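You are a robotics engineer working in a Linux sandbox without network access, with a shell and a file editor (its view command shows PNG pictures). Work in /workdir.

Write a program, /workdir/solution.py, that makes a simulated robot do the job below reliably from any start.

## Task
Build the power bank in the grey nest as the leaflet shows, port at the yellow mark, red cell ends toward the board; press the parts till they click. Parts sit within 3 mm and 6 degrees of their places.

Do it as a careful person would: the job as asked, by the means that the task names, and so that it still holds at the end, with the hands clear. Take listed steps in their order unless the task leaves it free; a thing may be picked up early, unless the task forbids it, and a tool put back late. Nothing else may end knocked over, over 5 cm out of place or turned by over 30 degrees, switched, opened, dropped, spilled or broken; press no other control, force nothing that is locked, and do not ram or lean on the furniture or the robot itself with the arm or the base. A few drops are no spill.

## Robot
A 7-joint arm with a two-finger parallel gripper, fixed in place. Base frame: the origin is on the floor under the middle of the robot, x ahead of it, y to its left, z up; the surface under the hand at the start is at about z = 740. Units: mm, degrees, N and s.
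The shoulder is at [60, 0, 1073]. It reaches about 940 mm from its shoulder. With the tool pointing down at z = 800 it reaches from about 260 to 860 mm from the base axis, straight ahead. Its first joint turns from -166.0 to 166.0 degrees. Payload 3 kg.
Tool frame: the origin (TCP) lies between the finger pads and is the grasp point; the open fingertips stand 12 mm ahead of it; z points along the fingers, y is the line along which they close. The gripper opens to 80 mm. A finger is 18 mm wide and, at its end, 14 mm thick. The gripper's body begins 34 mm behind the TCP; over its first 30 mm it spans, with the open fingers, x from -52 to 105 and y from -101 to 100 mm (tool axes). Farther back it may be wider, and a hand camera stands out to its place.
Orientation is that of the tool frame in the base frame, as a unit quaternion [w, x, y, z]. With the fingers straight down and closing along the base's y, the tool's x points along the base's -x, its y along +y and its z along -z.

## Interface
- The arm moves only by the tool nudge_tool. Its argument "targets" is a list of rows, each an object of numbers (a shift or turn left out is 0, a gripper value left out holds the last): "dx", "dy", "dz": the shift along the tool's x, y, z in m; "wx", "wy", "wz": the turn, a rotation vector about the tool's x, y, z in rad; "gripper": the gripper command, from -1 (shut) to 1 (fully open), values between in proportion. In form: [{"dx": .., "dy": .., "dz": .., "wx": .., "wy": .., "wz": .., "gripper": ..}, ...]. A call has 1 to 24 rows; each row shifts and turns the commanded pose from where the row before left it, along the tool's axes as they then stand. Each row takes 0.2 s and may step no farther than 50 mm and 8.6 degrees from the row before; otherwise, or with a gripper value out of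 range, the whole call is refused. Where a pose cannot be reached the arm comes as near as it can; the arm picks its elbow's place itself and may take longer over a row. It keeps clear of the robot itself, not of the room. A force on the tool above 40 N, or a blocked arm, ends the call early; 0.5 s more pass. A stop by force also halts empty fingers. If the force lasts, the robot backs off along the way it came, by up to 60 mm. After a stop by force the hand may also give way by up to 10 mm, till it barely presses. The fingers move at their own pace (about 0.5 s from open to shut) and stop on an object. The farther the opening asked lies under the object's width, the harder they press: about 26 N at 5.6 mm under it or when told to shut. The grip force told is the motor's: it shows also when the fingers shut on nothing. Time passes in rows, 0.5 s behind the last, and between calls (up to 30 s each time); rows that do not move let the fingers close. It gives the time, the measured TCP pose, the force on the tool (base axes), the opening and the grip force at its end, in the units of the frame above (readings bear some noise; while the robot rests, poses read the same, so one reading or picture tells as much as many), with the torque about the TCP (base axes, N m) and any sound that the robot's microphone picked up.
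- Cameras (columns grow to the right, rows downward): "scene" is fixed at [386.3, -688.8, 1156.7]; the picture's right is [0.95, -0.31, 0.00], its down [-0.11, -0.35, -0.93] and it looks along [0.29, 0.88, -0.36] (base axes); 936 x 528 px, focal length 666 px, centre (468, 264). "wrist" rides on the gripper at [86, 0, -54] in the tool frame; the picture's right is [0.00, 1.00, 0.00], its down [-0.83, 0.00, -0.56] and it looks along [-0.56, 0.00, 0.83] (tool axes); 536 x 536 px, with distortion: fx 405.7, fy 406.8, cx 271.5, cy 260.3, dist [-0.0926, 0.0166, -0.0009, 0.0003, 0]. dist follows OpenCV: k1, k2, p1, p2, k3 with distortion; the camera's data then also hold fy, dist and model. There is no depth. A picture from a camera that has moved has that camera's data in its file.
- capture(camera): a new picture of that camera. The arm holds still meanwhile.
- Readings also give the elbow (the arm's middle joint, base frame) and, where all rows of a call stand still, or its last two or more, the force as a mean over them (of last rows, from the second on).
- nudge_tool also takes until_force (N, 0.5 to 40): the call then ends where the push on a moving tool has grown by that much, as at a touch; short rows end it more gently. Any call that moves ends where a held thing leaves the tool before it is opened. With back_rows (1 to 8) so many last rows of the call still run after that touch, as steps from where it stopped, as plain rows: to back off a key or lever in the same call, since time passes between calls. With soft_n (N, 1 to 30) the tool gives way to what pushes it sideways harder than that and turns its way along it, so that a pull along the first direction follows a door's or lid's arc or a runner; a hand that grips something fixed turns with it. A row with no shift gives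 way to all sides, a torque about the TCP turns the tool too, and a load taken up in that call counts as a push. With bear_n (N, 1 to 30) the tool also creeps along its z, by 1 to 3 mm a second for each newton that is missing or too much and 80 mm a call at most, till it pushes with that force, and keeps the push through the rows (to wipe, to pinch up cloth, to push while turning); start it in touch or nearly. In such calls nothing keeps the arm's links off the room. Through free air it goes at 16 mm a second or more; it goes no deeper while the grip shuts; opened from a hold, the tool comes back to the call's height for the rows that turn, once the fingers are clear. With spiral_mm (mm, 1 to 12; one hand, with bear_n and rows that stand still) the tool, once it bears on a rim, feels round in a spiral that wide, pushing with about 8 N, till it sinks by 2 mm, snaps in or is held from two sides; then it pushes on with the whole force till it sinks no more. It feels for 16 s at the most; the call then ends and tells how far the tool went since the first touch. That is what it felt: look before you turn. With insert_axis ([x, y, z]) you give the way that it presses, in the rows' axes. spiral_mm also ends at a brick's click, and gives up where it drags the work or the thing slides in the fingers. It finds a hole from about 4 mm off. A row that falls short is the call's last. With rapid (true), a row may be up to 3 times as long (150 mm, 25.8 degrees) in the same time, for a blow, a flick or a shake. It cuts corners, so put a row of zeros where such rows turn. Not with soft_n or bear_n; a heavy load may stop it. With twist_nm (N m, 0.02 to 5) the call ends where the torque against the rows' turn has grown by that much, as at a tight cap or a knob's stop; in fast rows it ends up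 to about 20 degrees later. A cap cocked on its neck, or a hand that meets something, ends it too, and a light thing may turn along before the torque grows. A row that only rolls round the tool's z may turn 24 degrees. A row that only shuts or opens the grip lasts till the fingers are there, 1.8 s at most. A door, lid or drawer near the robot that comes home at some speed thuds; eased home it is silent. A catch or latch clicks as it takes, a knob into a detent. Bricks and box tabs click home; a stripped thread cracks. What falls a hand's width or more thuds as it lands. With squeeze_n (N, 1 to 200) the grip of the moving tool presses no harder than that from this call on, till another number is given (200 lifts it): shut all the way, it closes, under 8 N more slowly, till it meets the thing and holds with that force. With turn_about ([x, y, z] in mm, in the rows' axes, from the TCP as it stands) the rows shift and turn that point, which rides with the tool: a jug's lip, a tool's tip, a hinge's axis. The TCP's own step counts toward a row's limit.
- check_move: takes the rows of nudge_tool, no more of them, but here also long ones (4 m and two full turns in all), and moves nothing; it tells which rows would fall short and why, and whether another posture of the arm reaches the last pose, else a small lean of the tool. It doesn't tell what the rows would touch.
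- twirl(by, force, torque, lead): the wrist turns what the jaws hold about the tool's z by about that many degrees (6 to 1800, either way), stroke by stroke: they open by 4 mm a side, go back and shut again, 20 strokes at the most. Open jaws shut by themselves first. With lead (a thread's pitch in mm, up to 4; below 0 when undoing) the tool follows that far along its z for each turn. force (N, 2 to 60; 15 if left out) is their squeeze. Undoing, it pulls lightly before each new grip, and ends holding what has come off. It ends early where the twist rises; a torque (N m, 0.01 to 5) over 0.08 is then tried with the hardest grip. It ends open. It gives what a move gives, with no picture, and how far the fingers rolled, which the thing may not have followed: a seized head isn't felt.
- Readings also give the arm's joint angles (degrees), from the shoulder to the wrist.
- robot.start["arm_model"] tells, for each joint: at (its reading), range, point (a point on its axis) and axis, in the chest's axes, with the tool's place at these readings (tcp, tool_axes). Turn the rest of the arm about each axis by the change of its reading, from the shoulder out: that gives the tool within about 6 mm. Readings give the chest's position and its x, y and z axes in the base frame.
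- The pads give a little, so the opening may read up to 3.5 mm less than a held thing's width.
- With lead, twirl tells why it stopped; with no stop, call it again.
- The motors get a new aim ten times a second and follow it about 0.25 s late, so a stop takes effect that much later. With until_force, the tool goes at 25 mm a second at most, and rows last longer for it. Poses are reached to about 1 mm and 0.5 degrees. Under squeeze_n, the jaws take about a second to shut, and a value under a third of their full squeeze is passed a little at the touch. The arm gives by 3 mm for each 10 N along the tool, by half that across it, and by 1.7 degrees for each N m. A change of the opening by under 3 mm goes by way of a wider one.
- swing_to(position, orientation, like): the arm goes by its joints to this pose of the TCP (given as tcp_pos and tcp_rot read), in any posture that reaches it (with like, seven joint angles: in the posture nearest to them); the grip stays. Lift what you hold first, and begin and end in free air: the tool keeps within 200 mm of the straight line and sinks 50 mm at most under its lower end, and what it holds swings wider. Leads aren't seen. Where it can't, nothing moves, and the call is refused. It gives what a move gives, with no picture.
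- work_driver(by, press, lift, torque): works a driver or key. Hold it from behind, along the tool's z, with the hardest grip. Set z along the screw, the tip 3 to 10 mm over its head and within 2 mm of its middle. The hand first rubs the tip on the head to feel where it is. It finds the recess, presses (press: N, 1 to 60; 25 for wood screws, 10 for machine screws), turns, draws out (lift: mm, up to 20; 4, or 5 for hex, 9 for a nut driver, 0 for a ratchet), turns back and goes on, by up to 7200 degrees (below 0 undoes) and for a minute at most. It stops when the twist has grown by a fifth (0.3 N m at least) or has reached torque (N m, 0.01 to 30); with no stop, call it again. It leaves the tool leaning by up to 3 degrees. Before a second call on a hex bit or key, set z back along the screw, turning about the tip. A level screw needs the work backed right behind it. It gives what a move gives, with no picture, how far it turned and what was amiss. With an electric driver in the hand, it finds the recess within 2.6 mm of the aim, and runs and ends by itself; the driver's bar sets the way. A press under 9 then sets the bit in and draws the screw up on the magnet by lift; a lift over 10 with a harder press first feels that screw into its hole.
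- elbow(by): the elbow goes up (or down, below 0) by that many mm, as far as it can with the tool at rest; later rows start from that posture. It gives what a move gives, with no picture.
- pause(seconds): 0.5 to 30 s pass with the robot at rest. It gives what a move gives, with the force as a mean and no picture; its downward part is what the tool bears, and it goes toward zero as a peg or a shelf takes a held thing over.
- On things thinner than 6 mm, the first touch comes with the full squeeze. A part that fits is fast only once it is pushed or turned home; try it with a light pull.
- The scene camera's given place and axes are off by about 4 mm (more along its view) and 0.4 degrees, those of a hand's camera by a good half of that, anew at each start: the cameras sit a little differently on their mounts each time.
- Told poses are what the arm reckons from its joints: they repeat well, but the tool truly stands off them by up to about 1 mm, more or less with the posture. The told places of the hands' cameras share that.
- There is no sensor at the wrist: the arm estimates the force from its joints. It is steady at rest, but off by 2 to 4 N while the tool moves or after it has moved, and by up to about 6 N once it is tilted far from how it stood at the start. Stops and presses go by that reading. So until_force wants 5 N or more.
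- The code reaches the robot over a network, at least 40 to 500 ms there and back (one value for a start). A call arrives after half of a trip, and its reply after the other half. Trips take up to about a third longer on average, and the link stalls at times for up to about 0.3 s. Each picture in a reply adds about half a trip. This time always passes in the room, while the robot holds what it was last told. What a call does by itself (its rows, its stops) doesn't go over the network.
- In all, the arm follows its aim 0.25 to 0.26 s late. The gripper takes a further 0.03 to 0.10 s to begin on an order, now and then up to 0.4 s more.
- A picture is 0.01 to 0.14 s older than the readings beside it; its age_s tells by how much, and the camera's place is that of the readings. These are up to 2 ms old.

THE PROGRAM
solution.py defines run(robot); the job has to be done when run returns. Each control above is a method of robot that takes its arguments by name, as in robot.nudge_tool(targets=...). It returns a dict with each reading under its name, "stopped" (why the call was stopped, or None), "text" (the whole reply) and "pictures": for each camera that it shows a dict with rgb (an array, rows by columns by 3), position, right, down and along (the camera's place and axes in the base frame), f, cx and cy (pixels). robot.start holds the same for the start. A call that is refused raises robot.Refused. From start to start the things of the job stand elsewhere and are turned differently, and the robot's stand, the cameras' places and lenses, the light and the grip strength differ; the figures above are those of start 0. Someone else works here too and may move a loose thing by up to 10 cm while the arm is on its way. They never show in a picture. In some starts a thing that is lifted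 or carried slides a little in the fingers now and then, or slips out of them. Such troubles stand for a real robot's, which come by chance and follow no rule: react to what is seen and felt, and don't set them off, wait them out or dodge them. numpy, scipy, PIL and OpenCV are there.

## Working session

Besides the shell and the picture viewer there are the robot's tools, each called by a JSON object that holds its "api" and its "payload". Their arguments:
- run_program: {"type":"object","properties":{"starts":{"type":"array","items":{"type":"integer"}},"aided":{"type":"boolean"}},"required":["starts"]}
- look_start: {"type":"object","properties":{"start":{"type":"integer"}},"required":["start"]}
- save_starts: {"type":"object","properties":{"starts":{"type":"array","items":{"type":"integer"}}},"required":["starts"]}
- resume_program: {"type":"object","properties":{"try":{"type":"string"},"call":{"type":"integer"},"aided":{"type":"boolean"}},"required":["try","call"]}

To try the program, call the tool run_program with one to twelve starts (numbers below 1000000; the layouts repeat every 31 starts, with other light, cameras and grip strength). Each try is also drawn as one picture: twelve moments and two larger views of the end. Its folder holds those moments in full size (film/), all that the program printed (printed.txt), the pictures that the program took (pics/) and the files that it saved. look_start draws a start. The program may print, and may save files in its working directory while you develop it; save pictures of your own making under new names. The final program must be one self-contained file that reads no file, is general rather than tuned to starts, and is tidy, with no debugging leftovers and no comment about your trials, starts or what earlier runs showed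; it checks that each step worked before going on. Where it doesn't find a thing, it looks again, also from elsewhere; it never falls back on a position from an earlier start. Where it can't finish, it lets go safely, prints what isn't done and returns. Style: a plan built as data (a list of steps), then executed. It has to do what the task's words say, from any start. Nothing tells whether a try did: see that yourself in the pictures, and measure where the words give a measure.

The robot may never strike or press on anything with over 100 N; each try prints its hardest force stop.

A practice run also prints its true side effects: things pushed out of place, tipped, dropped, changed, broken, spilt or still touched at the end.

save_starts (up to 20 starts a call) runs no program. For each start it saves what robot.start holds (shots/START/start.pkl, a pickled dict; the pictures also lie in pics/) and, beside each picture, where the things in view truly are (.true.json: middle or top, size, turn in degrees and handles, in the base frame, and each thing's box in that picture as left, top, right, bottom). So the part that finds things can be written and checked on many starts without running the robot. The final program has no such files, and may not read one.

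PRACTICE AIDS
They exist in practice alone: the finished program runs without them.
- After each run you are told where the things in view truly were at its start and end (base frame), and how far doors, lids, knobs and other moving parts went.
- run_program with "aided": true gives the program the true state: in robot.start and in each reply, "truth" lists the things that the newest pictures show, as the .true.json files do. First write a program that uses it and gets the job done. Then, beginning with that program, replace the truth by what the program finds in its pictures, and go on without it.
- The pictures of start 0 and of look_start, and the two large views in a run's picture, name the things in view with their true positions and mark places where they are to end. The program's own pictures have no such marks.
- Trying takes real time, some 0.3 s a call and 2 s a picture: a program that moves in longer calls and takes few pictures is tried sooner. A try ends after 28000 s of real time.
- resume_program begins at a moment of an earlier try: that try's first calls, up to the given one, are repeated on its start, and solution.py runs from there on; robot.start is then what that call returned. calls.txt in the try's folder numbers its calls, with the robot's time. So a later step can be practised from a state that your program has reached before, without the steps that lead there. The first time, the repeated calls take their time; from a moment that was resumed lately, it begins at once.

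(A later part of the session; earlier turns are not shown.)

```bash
    def direct_grasp(self, part, step):
        for count, (grip, tool, opening) in enumerate(self.grasps(part)):
            if grip.fitting and self.seating(step, self.squared(part, grip, tool), grip.width):
                return grip, tool, opening
            if count > 60:
                break
        return None

    @staticmethod
    def squared(part, grip, tool):
        """The part's pose in the tool once the pads have centred it and turned it square."""
        T = inv(tool) @ part.pose
        point, axis = apply(T, grip.point), T[:3, :3] @ grip.axis
        swing = np.cross(axis * np.sign(axis[1]), Y)
        return pose(point * [1, 0, 1]) @ twist([0, 0, 0, *np.degrees(swing)]) @ pose(-point) @ T

    # ---- picking

    def pick(self, part, step):
        """Takes a part, by a grasp that lets it be fitted if there is one. Returns the grip."""
        arm = self.arm
        views = []
        for _ in range(5):
            choice = self.direct_grasp(part, step) or next(self.grasps(part), None)
            if choice is None:
                raise Unfinished(f"the {part.name} cannot be reached")
            grip, tool, opening = choice
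            hover = raised(tool @ shift(z=-20), 28)
            if views and np.abs(untwist(inv(hover) @ arm.tool)).max() < 8:
                break
            self.travel(hover, opening)
            views = [arm.look()]
            if not self.measure(part, views):
                raise Retry(f"the {part.name} is no longer where it was")
        for back in (16, 0):
            grasp = self.regrasp(part, grip, tool)
            if not arm.move(grasp @ shift(z=-back), 8, opening=opening, until_force=10):
                arm.move(grasp @ shift(z=-30), 10)
                raise Retry(f"the hand met something at the {part.name}")
            arm.trim(grasp @ shift(z=-back), 0.5)
            views.append(arm.look())
            if not self.measure(part, views, (4, 2)):
                arm.move(grasp @ shift(z=-30), 10)
                raise Retry(f"the {part.name} is no longer where it was")
        self.in_hand = self.squared(part, grip, arm.tool)
        arm.grip(0)
        if not grip.width - 5 < arm.opening < grip.width + 2.5:
            self.let_go(grip.width + 10)
            raise Retry(f"the fingers closed to {arm.opening} mm on the {part.name}")
        self.loose.remove(part)
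        self.held = part
        return grip

    @staticmethod
    def regrasp(part, grip, tool):
        """The same grasp, brought onto the part's newest pose."""
        axis = part.pose[:3, :3] @ grip.axis
        swing = wrap(2 * np.degrees(np.arctan2(axis[1], axis[0]) - np.arctan2(tool[1, 1], tool[0, 1]))) / 2
        swing = swing if part.name != "button" and abs(swing) < 10 else 0
        R = turn(Z, swing) @ pose(rotation=tool[:3, :3])
        return pose(apply(part.pose, grip.point)) @ R @ shift(z=grip.bite - TIP)

    def let_go(self, opening):
        self.arm.grip(min(80, opening))
        self.held = None
        self.arm.move(raised(self.arm.tool, 25), 8)

    def check_hold(self, view):
        """Measures how the held part sits between the fingers."""
        kind, tool = self.held.kind, view.tool
        expected = tool @ self.in_hand
        others = self.scenery()
        T, agrees = fit([view], kind.shape, expected, freedoms(kind, expected, tool, (0.4, 0.5, 0.4, 1, 3, 1)),
                        others, tool)
        if agrees < 0.45:
            raise Retry(f"the {self.held.name} is not seen in the hand")
        self.in_hand = inv(tool) @ T

    # ---- putting down

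    def set_aside(self, step, grip):
        """Puts the held part on a free spot from which it can be taken in a better way."""
        part, arm = self.held, self.arm
        kind = part.kind
        obstacles = self.obstacles()
        radius = np.linalg.norm((kind.shape.high - kind.shape.low)[:2]) / 2 + 30
        ring = np.vstack([lathe(0, 0, [(r, TABLE_Z + 3)], 24) for r in np.arange(5, radius + 8, 8)])
        spots = [arm.shoulder[:2] + r * np.array([np.cos(a), np.sin(a)])
                 for r in range(400, 721, 40) for a in np.radians(np.arange(-30, 45, 4))]
        spots = sorted((s for s in spots if distance(ring + [*s, 0], obstacles) > 2.5),
                       key=lambda s: np.linalg.norm(s - arm.tool[:2, 3]))
        now = arm.tool @ self.in_hand
        for spot in spots:
            for rest in kind.rests:
                for yaw in heading(now) + np.array([0, 30, -30, 60, -60, 90, -90, 135, -135, 180]):
                    T = shift(*spot, TABLE_Z) @ turn(Z, yaw) @ rest
                    tool = min((T @ S @ inv(self.in_hand) for S in kind.symmetries), key=lambda t: t[2, 2])
                    hand = apply(tool, hand_points(min(80, grip.width + 10)))
                    if (arm.reaches(tool, 12) and distance(hand, obstacles) > 1.5 and self.clear_of_leaflet(hand)
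                            and self.direct_grasp(Part(part.name, T), step)):
                        self.travel(raised(tool, 12))
                        arm.move(raised(tool, -1), 2, until_force=6)
                        self.let_go(grip.width + 10)
                        self.loose.append(Part(part.name, T))
                        return
        raise Unfinished(f"there is no free spot for the {part.name}")

    def measure_build(self, view):
        """Corrects the place of the nest and all in it, as the arm finds it in its present posture."""
        shown = self.built()[-6:] if self.fitted else self.built()
        held = [(self.held.kind.shape, view.tool @ self.in_hand)] if self.held else []
        whole = merged([(shape, inv(self.base) @ T) for shape, T in self.built()])
        T, agrees = fit([view], whole, self.base, (1, 1, 0.5, 0.2, 0.2, 0.5), held, reaches=(5, 3, 2))
        if agrees > 0.4:
            change = T @ inv(self.base)
            self.base, self.nest = T, change @ self.nest
            for part in self.fitted:
                part.pose = change @ part.pose

    def insert(self, step, grip):
        """Lowers the held part into its seat and lets go. Tells whether its hold allowed that."""
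        arm = self.arm
        for height in (24, 11):
            plan = self.seating(step, self.in_hand, grip.width)
            if plan is None:
                return False
            seat, gap = plan
            goal = raised(self.base @ seat @ inv(self.in_hand), height + (step.kind == "cell") * 8)
            if height == 24:
                self.travel(goal)
            elif not arm.move(goal, 6, until_force=8):
                raise Retry(arm.stopped)
            view = arm.look()
            self.check_hold(view)
            self.measure_build(view)
        plan = self.seating(step, self.in_hand, grip.width)
        if plan is None:
            return False
        seat, gap = plan
        goal = self.base @ seat @ inv(self.in_hand)
        arm.trim(raised(goal, 9 + (step.kind == "cell") * 8), 0.25)
        arm.move(raised(goal, gap - (gap == 0) * 3), 1.0, until_force=12)
        view = arm.look()
        part = self.held
        part.pose = self.base @ seat
        self.let_go(grip.width + 5)
        self.fitted.append(part)
        return True

    def press(self, step):
        arm = self.arm
        part = self.fitted[-1]
        for point in step.presses:
            yaw = heading(self.base) + 180
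            top = pose(apply(self.base @ step.seat, point)) @ attitude(yaw) @ shift(z=-TIP)
            self.travel(raised(top, 30), 0)
            arm.look()
            arm.move(raised(top, 7), 8, until_force=10)
            arm.trim(raised(top, 7), 0.6)
            arm.move(raised(top, -11), 1.0, until_force=PRESS_FORCE)
            arm.move(raised(top, 35), 8)
            arm.grip(60)
            arm.look()

    def carry_out(self, step):
        last = None
        for _ in range(8):
            part = self.search(step.kind, last)
            last = part.centre
            try:
                grip = self.pick(part, step)
                self.arm.move(raised(self.arm.tool, 20), 6)
                self.check_hold(self.arm.look())
                if grip.fitting and self.insert(step, grip):
                    self.press(step)
                    return
                self.set_aside(step, grip)
            except Retry as reason:
                print(f"{step.label}: {reason}")
                if self.held:
                    raise Unfinished(reason)
                if part in self.loose:
                    self.loose.remove(part)
        raise Unfinished(f"the {step.kind} would not go in")


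def run(robot):
    job = Job(robot)
    done = 0
    try:
        job.survey()
        for step in PLAN:
            job.carry_out(step)
            done += 1
    except (Unfinished, Retry, robot.Refused) as reason:
        print(f"Stopped: {reason}. Not done: {', '.join(step.label for step in PLAN[done:])}.")
E
python3 - <<'E'
s=open('p1_geom.py').read()
s=s.rstrip()+'''


def merged(scene):
    """One shape from several (shape, pose)."""
    return Shape([(apply(T, body.corners), body.colour, *[(apply(T, p.corners), p.colour) for p in pockets])
                  for shape, T in scene for body, pockets in shape.bodies])


'''
open('p1_geom.py','w').write(s)
E
cat > p9_dev.py <<'E'


# ======== dev hooks
import pickle, time, traceback, sys
_LOG=[]; _T0=time.time(); _PICS=[]; _TRUTH=[None]
def _p(*a): print(*a,flush=True)
def _f(T): return f"{np.round(T[:3,3],2).tolist()} yaw {heading(T):.2f} tilt {np.degrees(np.arccos(np.clip(T[2,2],-1,1))):.1f}"
_vo=Arm.view_of
def _view_of(self,picture):
    b=self.bias.copy(); v=_vo(self,picture); v.n=len(_PICS); _PICS.append((picture,self.opening,self.camera_error)); _p(f'  PIC {v.n} dbias {np.round(self.bias-b,2)}'); return v
Arm.view_of=_view_of
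_fit=fit
def fit(views,shape,T,spread,others=(),axes=np.eye(4),reaches=(6,3,2),start=None):
    R,q=_fit(views,shape,T,spread,others,axes,reaches,start)
    who=sys._getframe(1).f_code.co_name
    name=next((k for k,v in KINDS.items() if v.shape is shape),'nest' if shape is NEST else 'whole')
    _LOG.append((views[-1].n,who,name,R,q))
    if who not in('locate','find_nest','try_hold') and reaches!=(2,):
        pv=pose(apply(T,shape.centre),axes[:3,:3]); _p(f'    fit {who} {name} q {q:.2f} d {np.round(untwist(inv(pv)@R@inv(T)@pv),2)} -> {_f(R)}')
    return R,q
_cal=calibrate
def calibrate(v,n):
    r=_cal(v,n); _p('CAL',_f(r[0]),np.round(untwist(r[1]),2),round(r[2],2)); return r
_note=Arm.note; _N=[0]
def _nt(self,reply):
    _note(self,reply); self.reply=reply
    ex={k:v for k,v in reply.items() if k not in('stopped','text','time_s','tcp_pos','tcp_rot','force','torque','opening','gripper_force','joint angles','elbow',"joints allow a turn about the tool's z of",'chest position','chest axes','truth','pictures','arm_model','taken')}
    if ex or reply['stopped']: _p('  !!',reply['stopped'],ex)
Arm.note=_nt
_fo=Arm.follow
def _follow(self,poses,opening=None,still=3,**o):
    r=_fo(self,poses,opening,still,**o); f=sys._getframe(1)
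    while f.f_code.co_name in('move','grip'): f=f.f_back
    e=np.r_[self.tool[:3,3]-poses[-1][:3,3],untwist(pose(rotation=self.tool[:3,:3]@poses[-1][:3,:3].T))[3:]] if poses else np.zeros(0)
    _p(f"  t{self.reply['time_s']} {f.f_code.co_name} n{len(poses)} at {np.round(self.tool[:3,3],1).tolist()} err {np.round(e,1).tolist()} F {self.force.tolist()} op {self.opening} gf {self.reply['gripper_force']} {o or ''}"+(f" J {self.reply['joint angles']}" if f.f_code.co_name=='travel' else ''))
    return r
Arm.follow=_follow
def _wrap(name,show):
    g=getattr(Job,name)
    def w(self,*a,**k):
        r=g(self,*a,**k); show(self,r,*a); return r
    setattr(Job,name,w)
_wrap('survey',lambda s,r:_p('SURVEY',*[f'\n   {p.name} {_f(p.pose)}' for p in s.loose],'\n   leaflet',s.leaflet and (_f(s.leaflet[1]),s.leaflet[0].low,s.leaflet[0].high),'clutter',[np.round(c[0][0].centre[:2]).tolist() for c in s.clutter]))
_wrap('pick',lambda s,r,p,st:_p('PICKED',p.name,'lean',np.round(lean_of(s.arm.tool),1),'turn',round(s.arm.wrist_turn(s.arm.tool)),'stretch',round(s.arm.stretch(s.arm.tool)),'fitting',r.fitting))
_wrap('carry_out',lambda s,r,st:_p('DONE',st.label,'clicks',s.arm.clicks,'cpu',round(time.process_time())))
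_run=run
def run(robot):
    try: _run(robot)
    except Exception: traceback.print_exc(file=sys.stdout)
    pickle.dump((_PICS,_LOG),open('dev.pkl','wb'))
E
cat > build.sh <<'E'
#!/bin/bash
cd /workdir/dev
cat p1_geom.py p2_parts.py p3_view.py p4_find.py p5_arm.py p6_job.py > sol.py
cp sol.py ../solution.py
if [ "$1" != "final" ]; then
cat p9_dev.py >> ../solution.py
[ -n "$1" ] && cat "$1" >> ../solution.py
fi
python3 -c "import ast;ast.parse(open('../solution.py').read())"
E
chmod +x build.sh; ./build.sh; python3 -c "import sol"
```

```text
(no output)
```

{"api": "run_program", "payload": {"starts": [3]}}

```text
start 3: the program ran to its end; ended at 59 s after 31 calls; force stops 0; side effects: none; picture: runs/008_start3/film.png
truly, at the start (base frame, mm): lower shell middle [574.0, 408.0, 749.0], turned -136.0 degrees; circuit board middle [570.0, 86.0, 746.0], turned -96.0 degrees; battery cell middle [710.0, 319.0, 750.0], turned 160.0 degrees; battery cell middle [783.0, 204.0, 750.0], turned -90.0 degrees; display module middle [572.0, -118.0, 747.0], turned -27.0 degrees; upper shell middle [764.0, -8.0, 749.0], turned 93.0 degrees; push button middle [552.0, 193.0, 747.0], turned -155.0 degrees; small parts holder middle [640.0, -110.0, 744.0], turned -90.0 degrees
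truly, at the end (base frame, mm): lower shell middle [599.0, 358.0, 749.0], turned -125.0 degrees; circuit board middle [570.0, 86.0, 746.0], turned -96.0 degrees; battery cell middle [710.0, 319.0, 750.0], turned 160.0 degrees; battery cell middle [783.0, 204.0, 750.0], turned -90.0 degrees; display module middle [572.0, -118.0, 747.0], turned -27.0 degrees; upper shell middle [764.0, -8.0, 749.0], turned 93.0 degrees; push button middle [552.0, 193.0, 747.0], turned -155.0 degrees; cell rest middle [755.0, 410.0, 743.0], turned -90.0 degrees; power bank leaflet middle [958.0, 251.0, 873.0], turned -82.0 degrees; small parts holder middle [640.0, -110.0, 744.0], turned -90.0 degrees
, 0.8, -0.2, 0.3, -0.4] F [-1.6, -0.7, -1.9] op 64.9 gf 0.0  J [42.5, 40.4, -4.4, 101.3, 4.5, 38.7, -7.9]
  PIC 10 dbias [ 0.4  -0.25 -0.16]
    fit measure lower shell q 0.97 d [-0.34 -1.38  1.69 -0.17  0.08 -0.05] -> [574.73, 406.36, 740.56] yaw -136.21 tilt 0.1
  !! None {'mean force': [-0.73, -0.35, -0.36]}
  t46.9 pick n4 at [574.8, 407.2, 772.9] err [0.1, 0.8, 0.4, 0.2, -0.1, 0.3] F [-0.9, -0.3, -0.3] op 64.9 gf 0.0 {'until_force': 10}
  !! None {'mean force': [0.03, -0.2, -1.33]}
  t48.4 trim n1 at [574.9, 406.1, 772.1] err [0.2, -0.3, -0.4, 0.2, -0.1, -0.4] F [0.0, -0.3, -1.4] op 64.9 gf 0.0 
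  PIC 11 dbias [-0.41  0.08 -0.38]
    fit measure lower shell q 0.92 d [-0.13 -0.05 -0.1   0.14  0.03  0.  ] -> [574.6, 406.33, 740.45] yaw -136.21 tilt 0.1
  !! None {'mean force': [-0.65, -0.87, -1.18]}
  t50.9 pick n2 at [574.7, 406.2, 756.5] err [0.1, -0.1, 0.0, 0.1, -0.1, 0.3] F [-0.7, -0.7, -1.0] op 64.9 gf 0.1 {'until_force': 10}
  PIC 12 dbias [-0.07  0.02  0.11]
    fit measure lower shell q 0.91 d [-0.03  0.03 -0.02  0.04  0.02  0.01] -> [574.56, 406.37, 740.44] yaw -136.20 tilt 0.1
  !! None {'mean force': [-0.49, -0.7, -1.05]}
  t53.2 pick n0 at [574.6, 406.2, 756.5] err [] F [-0.3, -0.8, -1.2] op 52.0 gf 41.1 
PICKED lower shell lean [ 0.  -0.1] turn 6 stretch 578 fitting True
  !! None {'mean force': [-0.83, -0.09, -1.34]}
  t55.3 carry_out n4 at [574.2, 406.5, 776.3] err [-0.4, 0.3, -0.2, 0.0, -0.0, -0.0] F [-1.0, -0.1, -1.4] op 52.0 gf 40.6 
  PIC 13 dbias [ 0.18 -0.3   0.28]
    fit check_hold lower shell q 0.89 d [-0.01  0.09 -0.08 -0.01  0.02  0.12] -> [574.38, 406.33, 760.5] yaw -136.12 tilt 0.0
  t56.8 travel n1 at [574.9, 406.3, 789.9] err [0.5, 0.1, -0.2, 0.0, -0.1, 0.0] F [-1.2, 0.5, -1.3] op 52.0 gf 40.6  J [43.4, 41.8, -5.3, 101.4, 5.8, 37.0, -9.3]
  !! stopped in row 8: the held thing left the tool; the commanded pose is now the measured one {'stopped in row 8': 'the held thing left the tool; the commanded pose is now the measured one'}
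  t59.0 travel n8 at [667.7, 214.5, 791.5] err [-13.1, 26.0, 1.2, -0.3, -0.0, -5.8] F [-0.7, -2.3, -1.8] op 0.0 gf 32.0  J [17.7, 40.0, 2.0, 104.3, -2.7, 35.9, -62.9]
lower shell into the nest: stopped in row 8: the held thing left the tool; the commanded pose is now the measured one
Stopped: stopped in row 8: the held thing left the tool; the commanded pose is now the measured one. Not done: lower shell into the nest, first cell, second cell, circuit board, display module, upper shell, push button.
```

```bash
cd /workdir/dev; wc -l p*.py; cat build.sh; cat p1_geom.py p2_parts.py
```

```text
  144 p1_geom.py
  175 p2_parts.py
  128 p3_view.py
  176 p4_find.py
  114 p5_arm.py
  473 p6_job.py
   50 p9_dev.py
 1260 total
#!/bin/bash
cd /workdir/dev
cat p1_geom.py p2_parts.py p3_view.py p4_find.py p5_arm.py p6_job.py > sol.py
cp sol.py ../solution.py
if [ "$1" != "final" ]; then
cat p9_dev.py >> ../solution.py
[ -n "$1" ] && cat "$1" >> ../solution.py
fi
python3 -c "import ast;ast.parse(open('../solution.py').read())"
from dataclasses import dataclass

import cv2
import numpy as np
from scipy.spatial import ConvexHull
from scipy.spatial.transform import Rotation

# ---------------------------------------------------------------- poses (4 x 4, mm and degrees)

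X, Y, Z = np.eye(3)


def pose(position=(0, 0, 0), rotation=None):
    T = np.eye(4)
    T[:3, 3] = position
    if rotation is not None:
        T[:3, :3] = rotation
    return T


def shift(x=0.0, y=0.0, z=0.0):
    return pose((x, y, z))


def turn(axis, degrees):
    return pose(rotation=Rotation.from_rotvec(np.radians(degrees) * np.asarray(axis, float)).as_matrix())


def inv(T):
    return pose(-T[:3, :3].T @ T[:3, 3], T[:3, :3].T)


def apply(T, points):
    return np.asarray(points, float) @ T[:3, :3].T + T[:3, 3]


def twist(vector):
    """The pose of six numbers: a shift and a rotation vector."""
    return pose(vector[:3], Rotation.from_rotvec(np.radians(vector[3:])).as_matrix())


def untwist(T):
    return np.r_[T[:3, 3], np.degrees(Rotation.from_matrix(T[:3, :3]).as_rotvec())]


def heading(T):
    return np.degrees(np.arctan2(T[1, 0], T[0, 0]))


def wrap(degrees):
    return (degrees + 180) % 360 - 180


def unit(v):
    return v / (np.linalg.norm(v, axis=-1, keepdims=True) + 1e-12)


# ---------------------------------------------------------------- shapes made of convex bodies

def layer(x0, x1, y0, y1, z, radius=0.0, steps=3):
    """Corners of a level rectangle, rounded by radius."""
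    points = []
    for k, (x, y) in enumerate([(x1 - radius, y1 - radius), (x0 + radius, y1 - radius),
                                (x0 + radius, y0 + radius), (x1 - radius, y0 + radius)]):
        for a in np.pi / 2 * (k + np.linspace(0, 1, steps + 1 if radius else 1)):
            points.append((x + radius * np.cos(a), y + radius * np.sin(a), z))
    return np.array(points)


def box(x0, x1, y0, y1, z0, z1, radius=0.0):
    return np.vstack([layer(x0, x1, y0, y1, z, radius) for z in (z0, z1)])


def lathe(x, y, profile, sides=20):
    """Corners of an upright round body; profile lists (radius, z)."""
    a = np.arange(sides) * 2 * np.pi / sides
    return np.vstack([np.c_[x + r * np.cos(a), y + r * np.sin(a), np.full(sides, z)] for r, z in profile])


class Convex:
    def __init__(self, corners, colour):
        hull = ConvexHull(corners)
        self.corners, self.colour = corners, np.array(colour, float)
        _, first = np.unique(hull.equations.round(5), axis=0, return_index=True)
        self.planes = hull.equations[first]
        self.edges = [np.delete(face, k) for i, face in enumerate(hull.simplices)
                      for k, j in enumerate(hull.neighbors[i])
                      if i < j and hull.equations[i, :3] @ hull.equations[j, :3] < 0.99999]
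        self.centre = (corners.min(0) + corners.max(0)) / 2
        self.radius = np.linalg.norm(corners - self.centre, axis=1).max()

    def span(self, origin, rays):
        """Where rays enter and leave the body."""
        slope = rays @ self.planes[:, :3].T
        t = -(self.planes[:, :3] @ origin + self.planes[:, 3]) / np.where(slope == 0, 1e-12, slope)
        return np.where(slope < 0, t, -1e9).max(1), np.where(slope < 0, 1e9, t).min(1)


class Shape:
    """Convex bodies, each given as (corners, colour, pocket, ...) with pockets as (corners, colour)."""

    def __init__(self, bodies):
        self.bodies = [(Convex(*b[:2]), [Convex(*p) for p in b[2:]]) for b in bodies]
        pieces = [c for body, pockets in self.bodies for c in (body, *pockets)]
        starts = np.cumsum([0] + [len(c.corners) for c in pieces])
        self.corners = np.vstack([c.corners for c in pieces])
        self.edges = np.vstack([np.array(c.edges) + s for c, s in zip(pieces, starts)])
        self.low, self.high = self.corners.min(0), self.corners.max(0)
        self.centre = (self.low + self.high) / 2

    def trace(self, origin, rays):
        """Depth and colour of what rays meet first."""
        depth, colour = np.full(len(rays), np.inf), np.zeros_like(rays)
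        directions = unit(rays)
        for body, pockets in self.bodies:
            offset = body.centre - origin
            i = np.flatnonzero(offset @ offset - (directions @ offset) ** 2 < body.radius ** 2)
            if not len(i):
                continue
            t, out = body.span(origin, rays[i])
            c = np.tile(body.colour, (len(i), 1))
            for pocket in pockets:
                t0, t1 = pocket.span(origin, rays[i])
                through = (t0 < t + 1e-3) & (t < t1)
                t[through], c[through] = t1[through] + 1e-3, pocket.colour
            hit = (t < out) & (t > 0) & (t < depth[i])
            depth[i[hit]], colour[i[hit]] = t[hit], c[hit]
        return depth, colour

    def edge_points(self, spacing):
        """Points along all edges, as pairs of corner numbers and the share of the way between them."""
        length = np.linalg.norm(np.diff(self.corners[self.edges], axis=1)[:, 0], axis=1)
        ends = np.cumsum(length)
        at = np.arange(spacing / 2, ends[-1], spacing)
        k = np.searchsorted(ends, at)
        return self.edges[k], 1 - (ends[k] - at) / length[k]


def merged(scene):
    """One shape from several (shape, pose)."""
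    return Shape([(apply(T, body.corners), body.colour, *[(apply(T, p.corners), p.colour) for p in pockets])
                  for shape, T in scene for body, pockets in shape.bodies])


# ---------------------------------------------------------------- what the things look like
# Each has z = 0 at its foot (the cell at its axis) and x toward its port end or red end.

GREEN, DARK_GREEN, BOARD_GREEN, MIRROR = (98, 122, 45), (30, 36, 20), (32, 78, 48), (45, 70, 55)
BLACK, VOID, GREY, STEEL, WHITE = (40, 40, 40), (5, 5, 5), (90, 90, 90), (135, 137, 135), (175, 175, 165)
YELLOW, RED, PURPLE, ORANGE, BLUE = (175, 140, 35), (135, 42, 38), (72, 52, 120), (155, 85, 42), (75, 130, 180)


def both_sides(corners):
    return [corners, corners * [1, -1, 1]]


def along_x(profile, sides):
    return apply(turn(Y, 90), lathe(0, 0, profile, sides))


def shell_body(*levels):
    return np.vstack([layer(inset - 59.9, 59.9 - inset, inset - 26.4, 26.4 - inset, z, 3.9 - inset / 2)
                      for z, inset in levels])


BRACKETS = [half * [s, 1, 1] for s in (1, -1)
            for arm in (box(38.6, 67.7, 27.1, 34.2, 8, 17.4), box(60.6, 67.7, 5.1, 34.2, 8, 17.4))
            for half in both_sides(arm)]
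NEST = Shape([(box(-83.6, 83.6, -47.7, 47.7, 0, 9.2), GREY), (box(72, 81.1, -26.1, 26.1, 8, 9.25), YELLOW),
              (box(-105.3, 105.3, -11.5, 11.5, 0, 3.4), GREY), *[(b, GREY) for b in BRACKETS]])
DIVIDERS = [np.vstack([box(20.2, 23.3, -22, 22, 2, 15), layer(21.5, 23.3, -22, 22, 17.7)]),
            np.vstack([box(-54, -50.3, -22, 22, 2, 15), layer(-54, -51.6, -22, 22, 17.7)])]
RIB = box(-40, 10, -1.4, 1.4, 2, 13.1)
LOWER = Shape([(shell_body((0, 1.6), (1.6, 0), (13.2, 0), (13.85, 0.65)), GREEN,
                (box(-57.6, 57.6, -24, 24, 2.95, 13.85, 2), GREEN)),
               (RIB, GREEN), *[(d, BLACK) for d in DIVIDERS],
               *[(b, colour) for mark, colour in [(box(4.75, 16.6, 5.25, 19.35, 2, 3), RED),
                                                  (box(6.7, 14.7, 11.3, 13.3, 2, 3.05), WHITE),
                                                  (box(9.7, 11.7, 8.3, 16.3, 2, 3.05), WHITE),
                                                  (box(-44.7, -36.9, 11.4, 13.2, 2, 3), BLACK)]
                 for b in both_sides(mark)]])
CELL = Shape([(along_x([(9.6, -34.7), (10.4, -33.9), (10.4, 22.2)], 32), PURPLE),
              (along_x([(10.4, 22.2), (10.4, 33.7), (9.6, 34.5)], 32), RED),
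              (along_x([(8.1, -34.75), (8.1, -34)], 16), (100, 105, 108))])
BOARD = Shape([(box(-15.5, 12.3, -21.9, 21.9, 0, 1.2, 1), BOARD_GREEN,
                *[(hole, BOARD_GREEN) for hole in both_sides(lathe(4.4, 16, [(2.15, -0.01), (2.15, 1.2)], 12))]),
               (box(1.5, 15.75, -6.95, 6.95, 1.2, 8.95), MIRROR), (box(1.5, 15.75, -6.95, 6.95, 8.95, 9.05), STEEL),
               (box(-12.05, -3.1, -8.4, 8.4, 1.2, 9.3), BLACK, (box(-9.3, -5.8, -5.3, 5.3, 3, 9.3), VOID)),
               (box(-11.5, -5.6, -19.5, -13.5, 1.2, 4.4), MIRROR), (box(-11.5, -5.6, -19.5, -13.5, 4.4, 4.5), STEEL),
               (lathe(-8.55, -16.5, [(1.55, 4.5), (1.55, 12.15)], 8), BLACK),
               (box(-12.9, -5.2, 12.05, 19.75, 1.2, 5.5), (60, 60, 62))])
DISPLAY = Shape([(box(-8.05, 8.05, -10.05, 10.05, 6, 13.8), (85, 88, 84)),
                 (box(-8.05, 8.05, -10.05, 10.05, 13.8, 13.9), WHITE), (box(-6.5, 6.5, -8, 8, 13, 13.95), BLACK),
                 *[(box(-4, 4, y - 1.25, y + 1.25, 13, 14), BLUE) for y in (-5.3, -1.77, 1.77, 5.3)],
                 (box(-1.27, 1.27, -5, 5, 0, 6), (60, 55, 25))])
UPPER = Shape([(shell_body((4.8, 0), (17.2, 0), (18.4, 1.2)), GREEN,
                (box(25.85, 39.45, -8.33, 8.33, 4, 18.4), DARK_GREEN),
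                (lathe(31.7, -16.55, [(4.15, 4), (4.15, 18.4)]), DARK_GREEN))])
BUTTON = Shape([(lathe(0, 0, [(6.5, 8.5), (6.5, 12.7), (5.8, 13.4)], 24), ORANGE),
                (lathe(0, 0, [(3.73, 0), (3.73, 8.5)], 16), ORANGE)])


def solid(*bodies):
    return [Convex(corners, GREY) for corners in bodies]


@dataclass
class Grip:
    """The pads close along axis on a width, centred on point; the fingertips go bite past it."""
    axis: np.ndarray
    width: float
    point: tuple
    bite: float
    fitting: bool = True


@dataclass
class Kind:
    """A kind of part. gap is how far above its seat it may be let go, already guided."""
    colour: str
    shape: Shape
    solids: list
    grips: list
    gap: float
    symmetries: list
    rests: list
    round_about: int = -1


UPRIGHT = [np.eye(4)]
KINDS = {
    "lower shell": Kind(
        "green", LOWER,
        solid(box(-60, 60, -26.5, 26.5, 0, 3), *both_sides(box(-60, 60, 24, 26.5, 0, 14)),
              box(57.5, 60, -26.5, 26.5, 0, 14), box(-60, -57.5, -26.5, 26.5, 0, 14), RIB, *DIVIDERS,
              *both_sides(lathe(44.4, 16, [(1.8, 3), (1.8, 12.8)], 6))),
        [Grip(Y, 53, (x, 0, 9), 5) for x in (0, -15, 15)], 1.0, UPRIGHT, UPRIGHT),
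    "cell": Kind(
        "purple", CELL, solid(along_x([(10.5, -35), (10.5, 35)], 16)),
        [Grip(X, 70, (0, 0, 0), 0)] + [Grip(Y, 21, (x, 0, 0), 5, False) for x in (0, -18, 18)],
        7.0, [turn(X, a) for a in range(0, 360, 3)], [shift(z=10.5)], round_about=0),
    "board": Kind(
        "dark green", BOARD,
        solid(box(-15.5, 12.3, -22, 22, 0, 1.4), box(1.5, 15.8, -7, 7, 0, 9.2), box(-12, -3.1, -8.4, 8.4, 0, 9.3),
              box(-11.5, -5.6, -19.5, -13.5, 0, 4.5), box(-10.2, -7, -18.1, -14.9, 0, 12.2),
              box(-13, -5.2, 12, 19.8, 0, 5.5)),
        [Grip(Y, 14, (7.3, 0, 6.5), 2.3)], 4.5, UPRIGHT, UPRIGHT),
    "display": Kind(
        "light blue", DISPLAY, solid(box(-8, 8, -10, 10, 6, 14), box(-1.3, 1.3, -5, 5, 0, 6)),
        [Grip(Y, 20, (0, 0, 11), 2)], 3.0, [np.eye(4), turn(Z, 180)], UPRIGHT),
    "upper shell": Kind(
        "green", UPPER, solid(box(-60, 60, -26.5, 26.5, 0, 18.4)),
        [Grip(Y, 53, (x, 0, 12), 5) for x in (0, -15, 15)], 1.0, UPRIGHT, UPRIGHT),
    "button": Kind(
        "orange", BUTTON, solid(lathe(0, 0, [(6.5, 8.5), (6.5, 13.5)], 12), lathe(0, 0, [(3.8, 0), (3.8, 8.5)], 8)),
        [Grip(turn(Z, a)[:3, 1], 13, (0, 0, 11), 1.8) for a in range(0, 180, 15)], 4.0,
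        [turn(Z, a) for a in range(0, 360, 15)], UPRIGHT, round_about=2),
}

# ---------------------------------------------------------------- the plan


@dataclass
class Step:
    """Put a part at its seat (in the lower shell's frame) and press at these points of the part."""
    label: str
    kind: str
    seat: np.ndarray
    presses: list


SHELL_IN_NEST = shift(z=9.1)
PLAN = [
    Step("lower shell into the nest", "lower shell", np.eye(4), [(-15, 0, 13.1)]),
    Step("first cell", "cell", shift(-15.05, 12.4, 13.3), [(0, 0, 10.5)]),
    Step("second cell", "cell", shift(-15.05, -12.4, 13.3), [(0, 0, 10.5)]),
    Step("circuit board", "board", shift(40.1, 0, 6), [(2, 1, 9.3)]),
    Step("display module", "display", shift(32.55, 0, 9.3), [(1, 0, 14)]),
    Step("upper shell", "upper shell", shift(0, 0, 9.3), [(0, 0, 18.4)]),
    Step("push button", "button", shift(31.7, -16.55, 19.2), [(0, 0, 13.4)]),
]

# ---------------------------------------------------------------- the hand (tool frame)

DOWN = pose(rotation=np.diag([-1.0, 1, -1]))
MOUNT = shift(85.7, 0, -54.9) @ turn(Y, -34.2) @ turn(Z, 90)
TIP = 12.0


def surface(corners, spacing):
    """Points all over a body given by two layers of four corners."""
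    sides = corners[1] - corners[0], corners[3] - corners[0], corners[4] - corners[0]
    u, v, w = np.meshgrid(*[np.linspace(0, 1, int(np.linalg.norm(s) / spacing) + 2) for s in sides])
    outer = (u % 1 == 0) | (v % 1 == 0) | (w % 1 == 0)
    u, v, w = u[outer, None], v[outer, None], w[outer, None]
    low, high = [(c[0] * (1 - u) + c[1] * u) * (1 - v) + (c[3] * (1 - u) + c[2] * u) * v
                 for c in (corners[:4], corners[4:])]
    return low * (1 - w) + high * w


FINGER_SHANK = np.vstack([layer(-9, 9, 8, 15.5, -5), layer(-10.5, 10.5, 10, 28, -25)])
FINGER_POINTS = np.vstack([surface(box(-9, 9, 0, 14, -5, TIP), 2.5), surface(FINGER_SHANK, 6),
                           surface(box(-10.5, 10.5, 0, 28, -36, -25), 8)])
BODY_POINTS = np.vstack([surface(np.vstack([layer(-22, 22, -101, 101, -34), layer(-32, 32, -101, 101, -120)]), 16),
                         surface(box(-52, -25, -50, 50, -105, -56), 16),
                         apply(MOUNT, surface(box(-14, 14, -14, 14, -28, 3), 12)),
                         surface(box(-75, 75, -75, 75, -270, -125), 50)])
FINGER = Shape([(b, (58, 58, 58)) for b in (box(-9, 9, -0.1, 8.3, -5.6, 11.3), box(-9, 9, 8.3, 15.5, -5.6, 11.3),
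                                            FINGER_SHANK, box(-11, 11, 13, 30, -45, -22))])


def hand_points(opening):
    return np.vstack([*both_sides(FINGER_POINTS + Y * opening / 2), BODY_POINTS])


def fingers(tool, opening):
    return [(FINGER, tool @ side @ shift(y=opening / 2)) for side in (np.eye(4), turn(Z, 180))]
```

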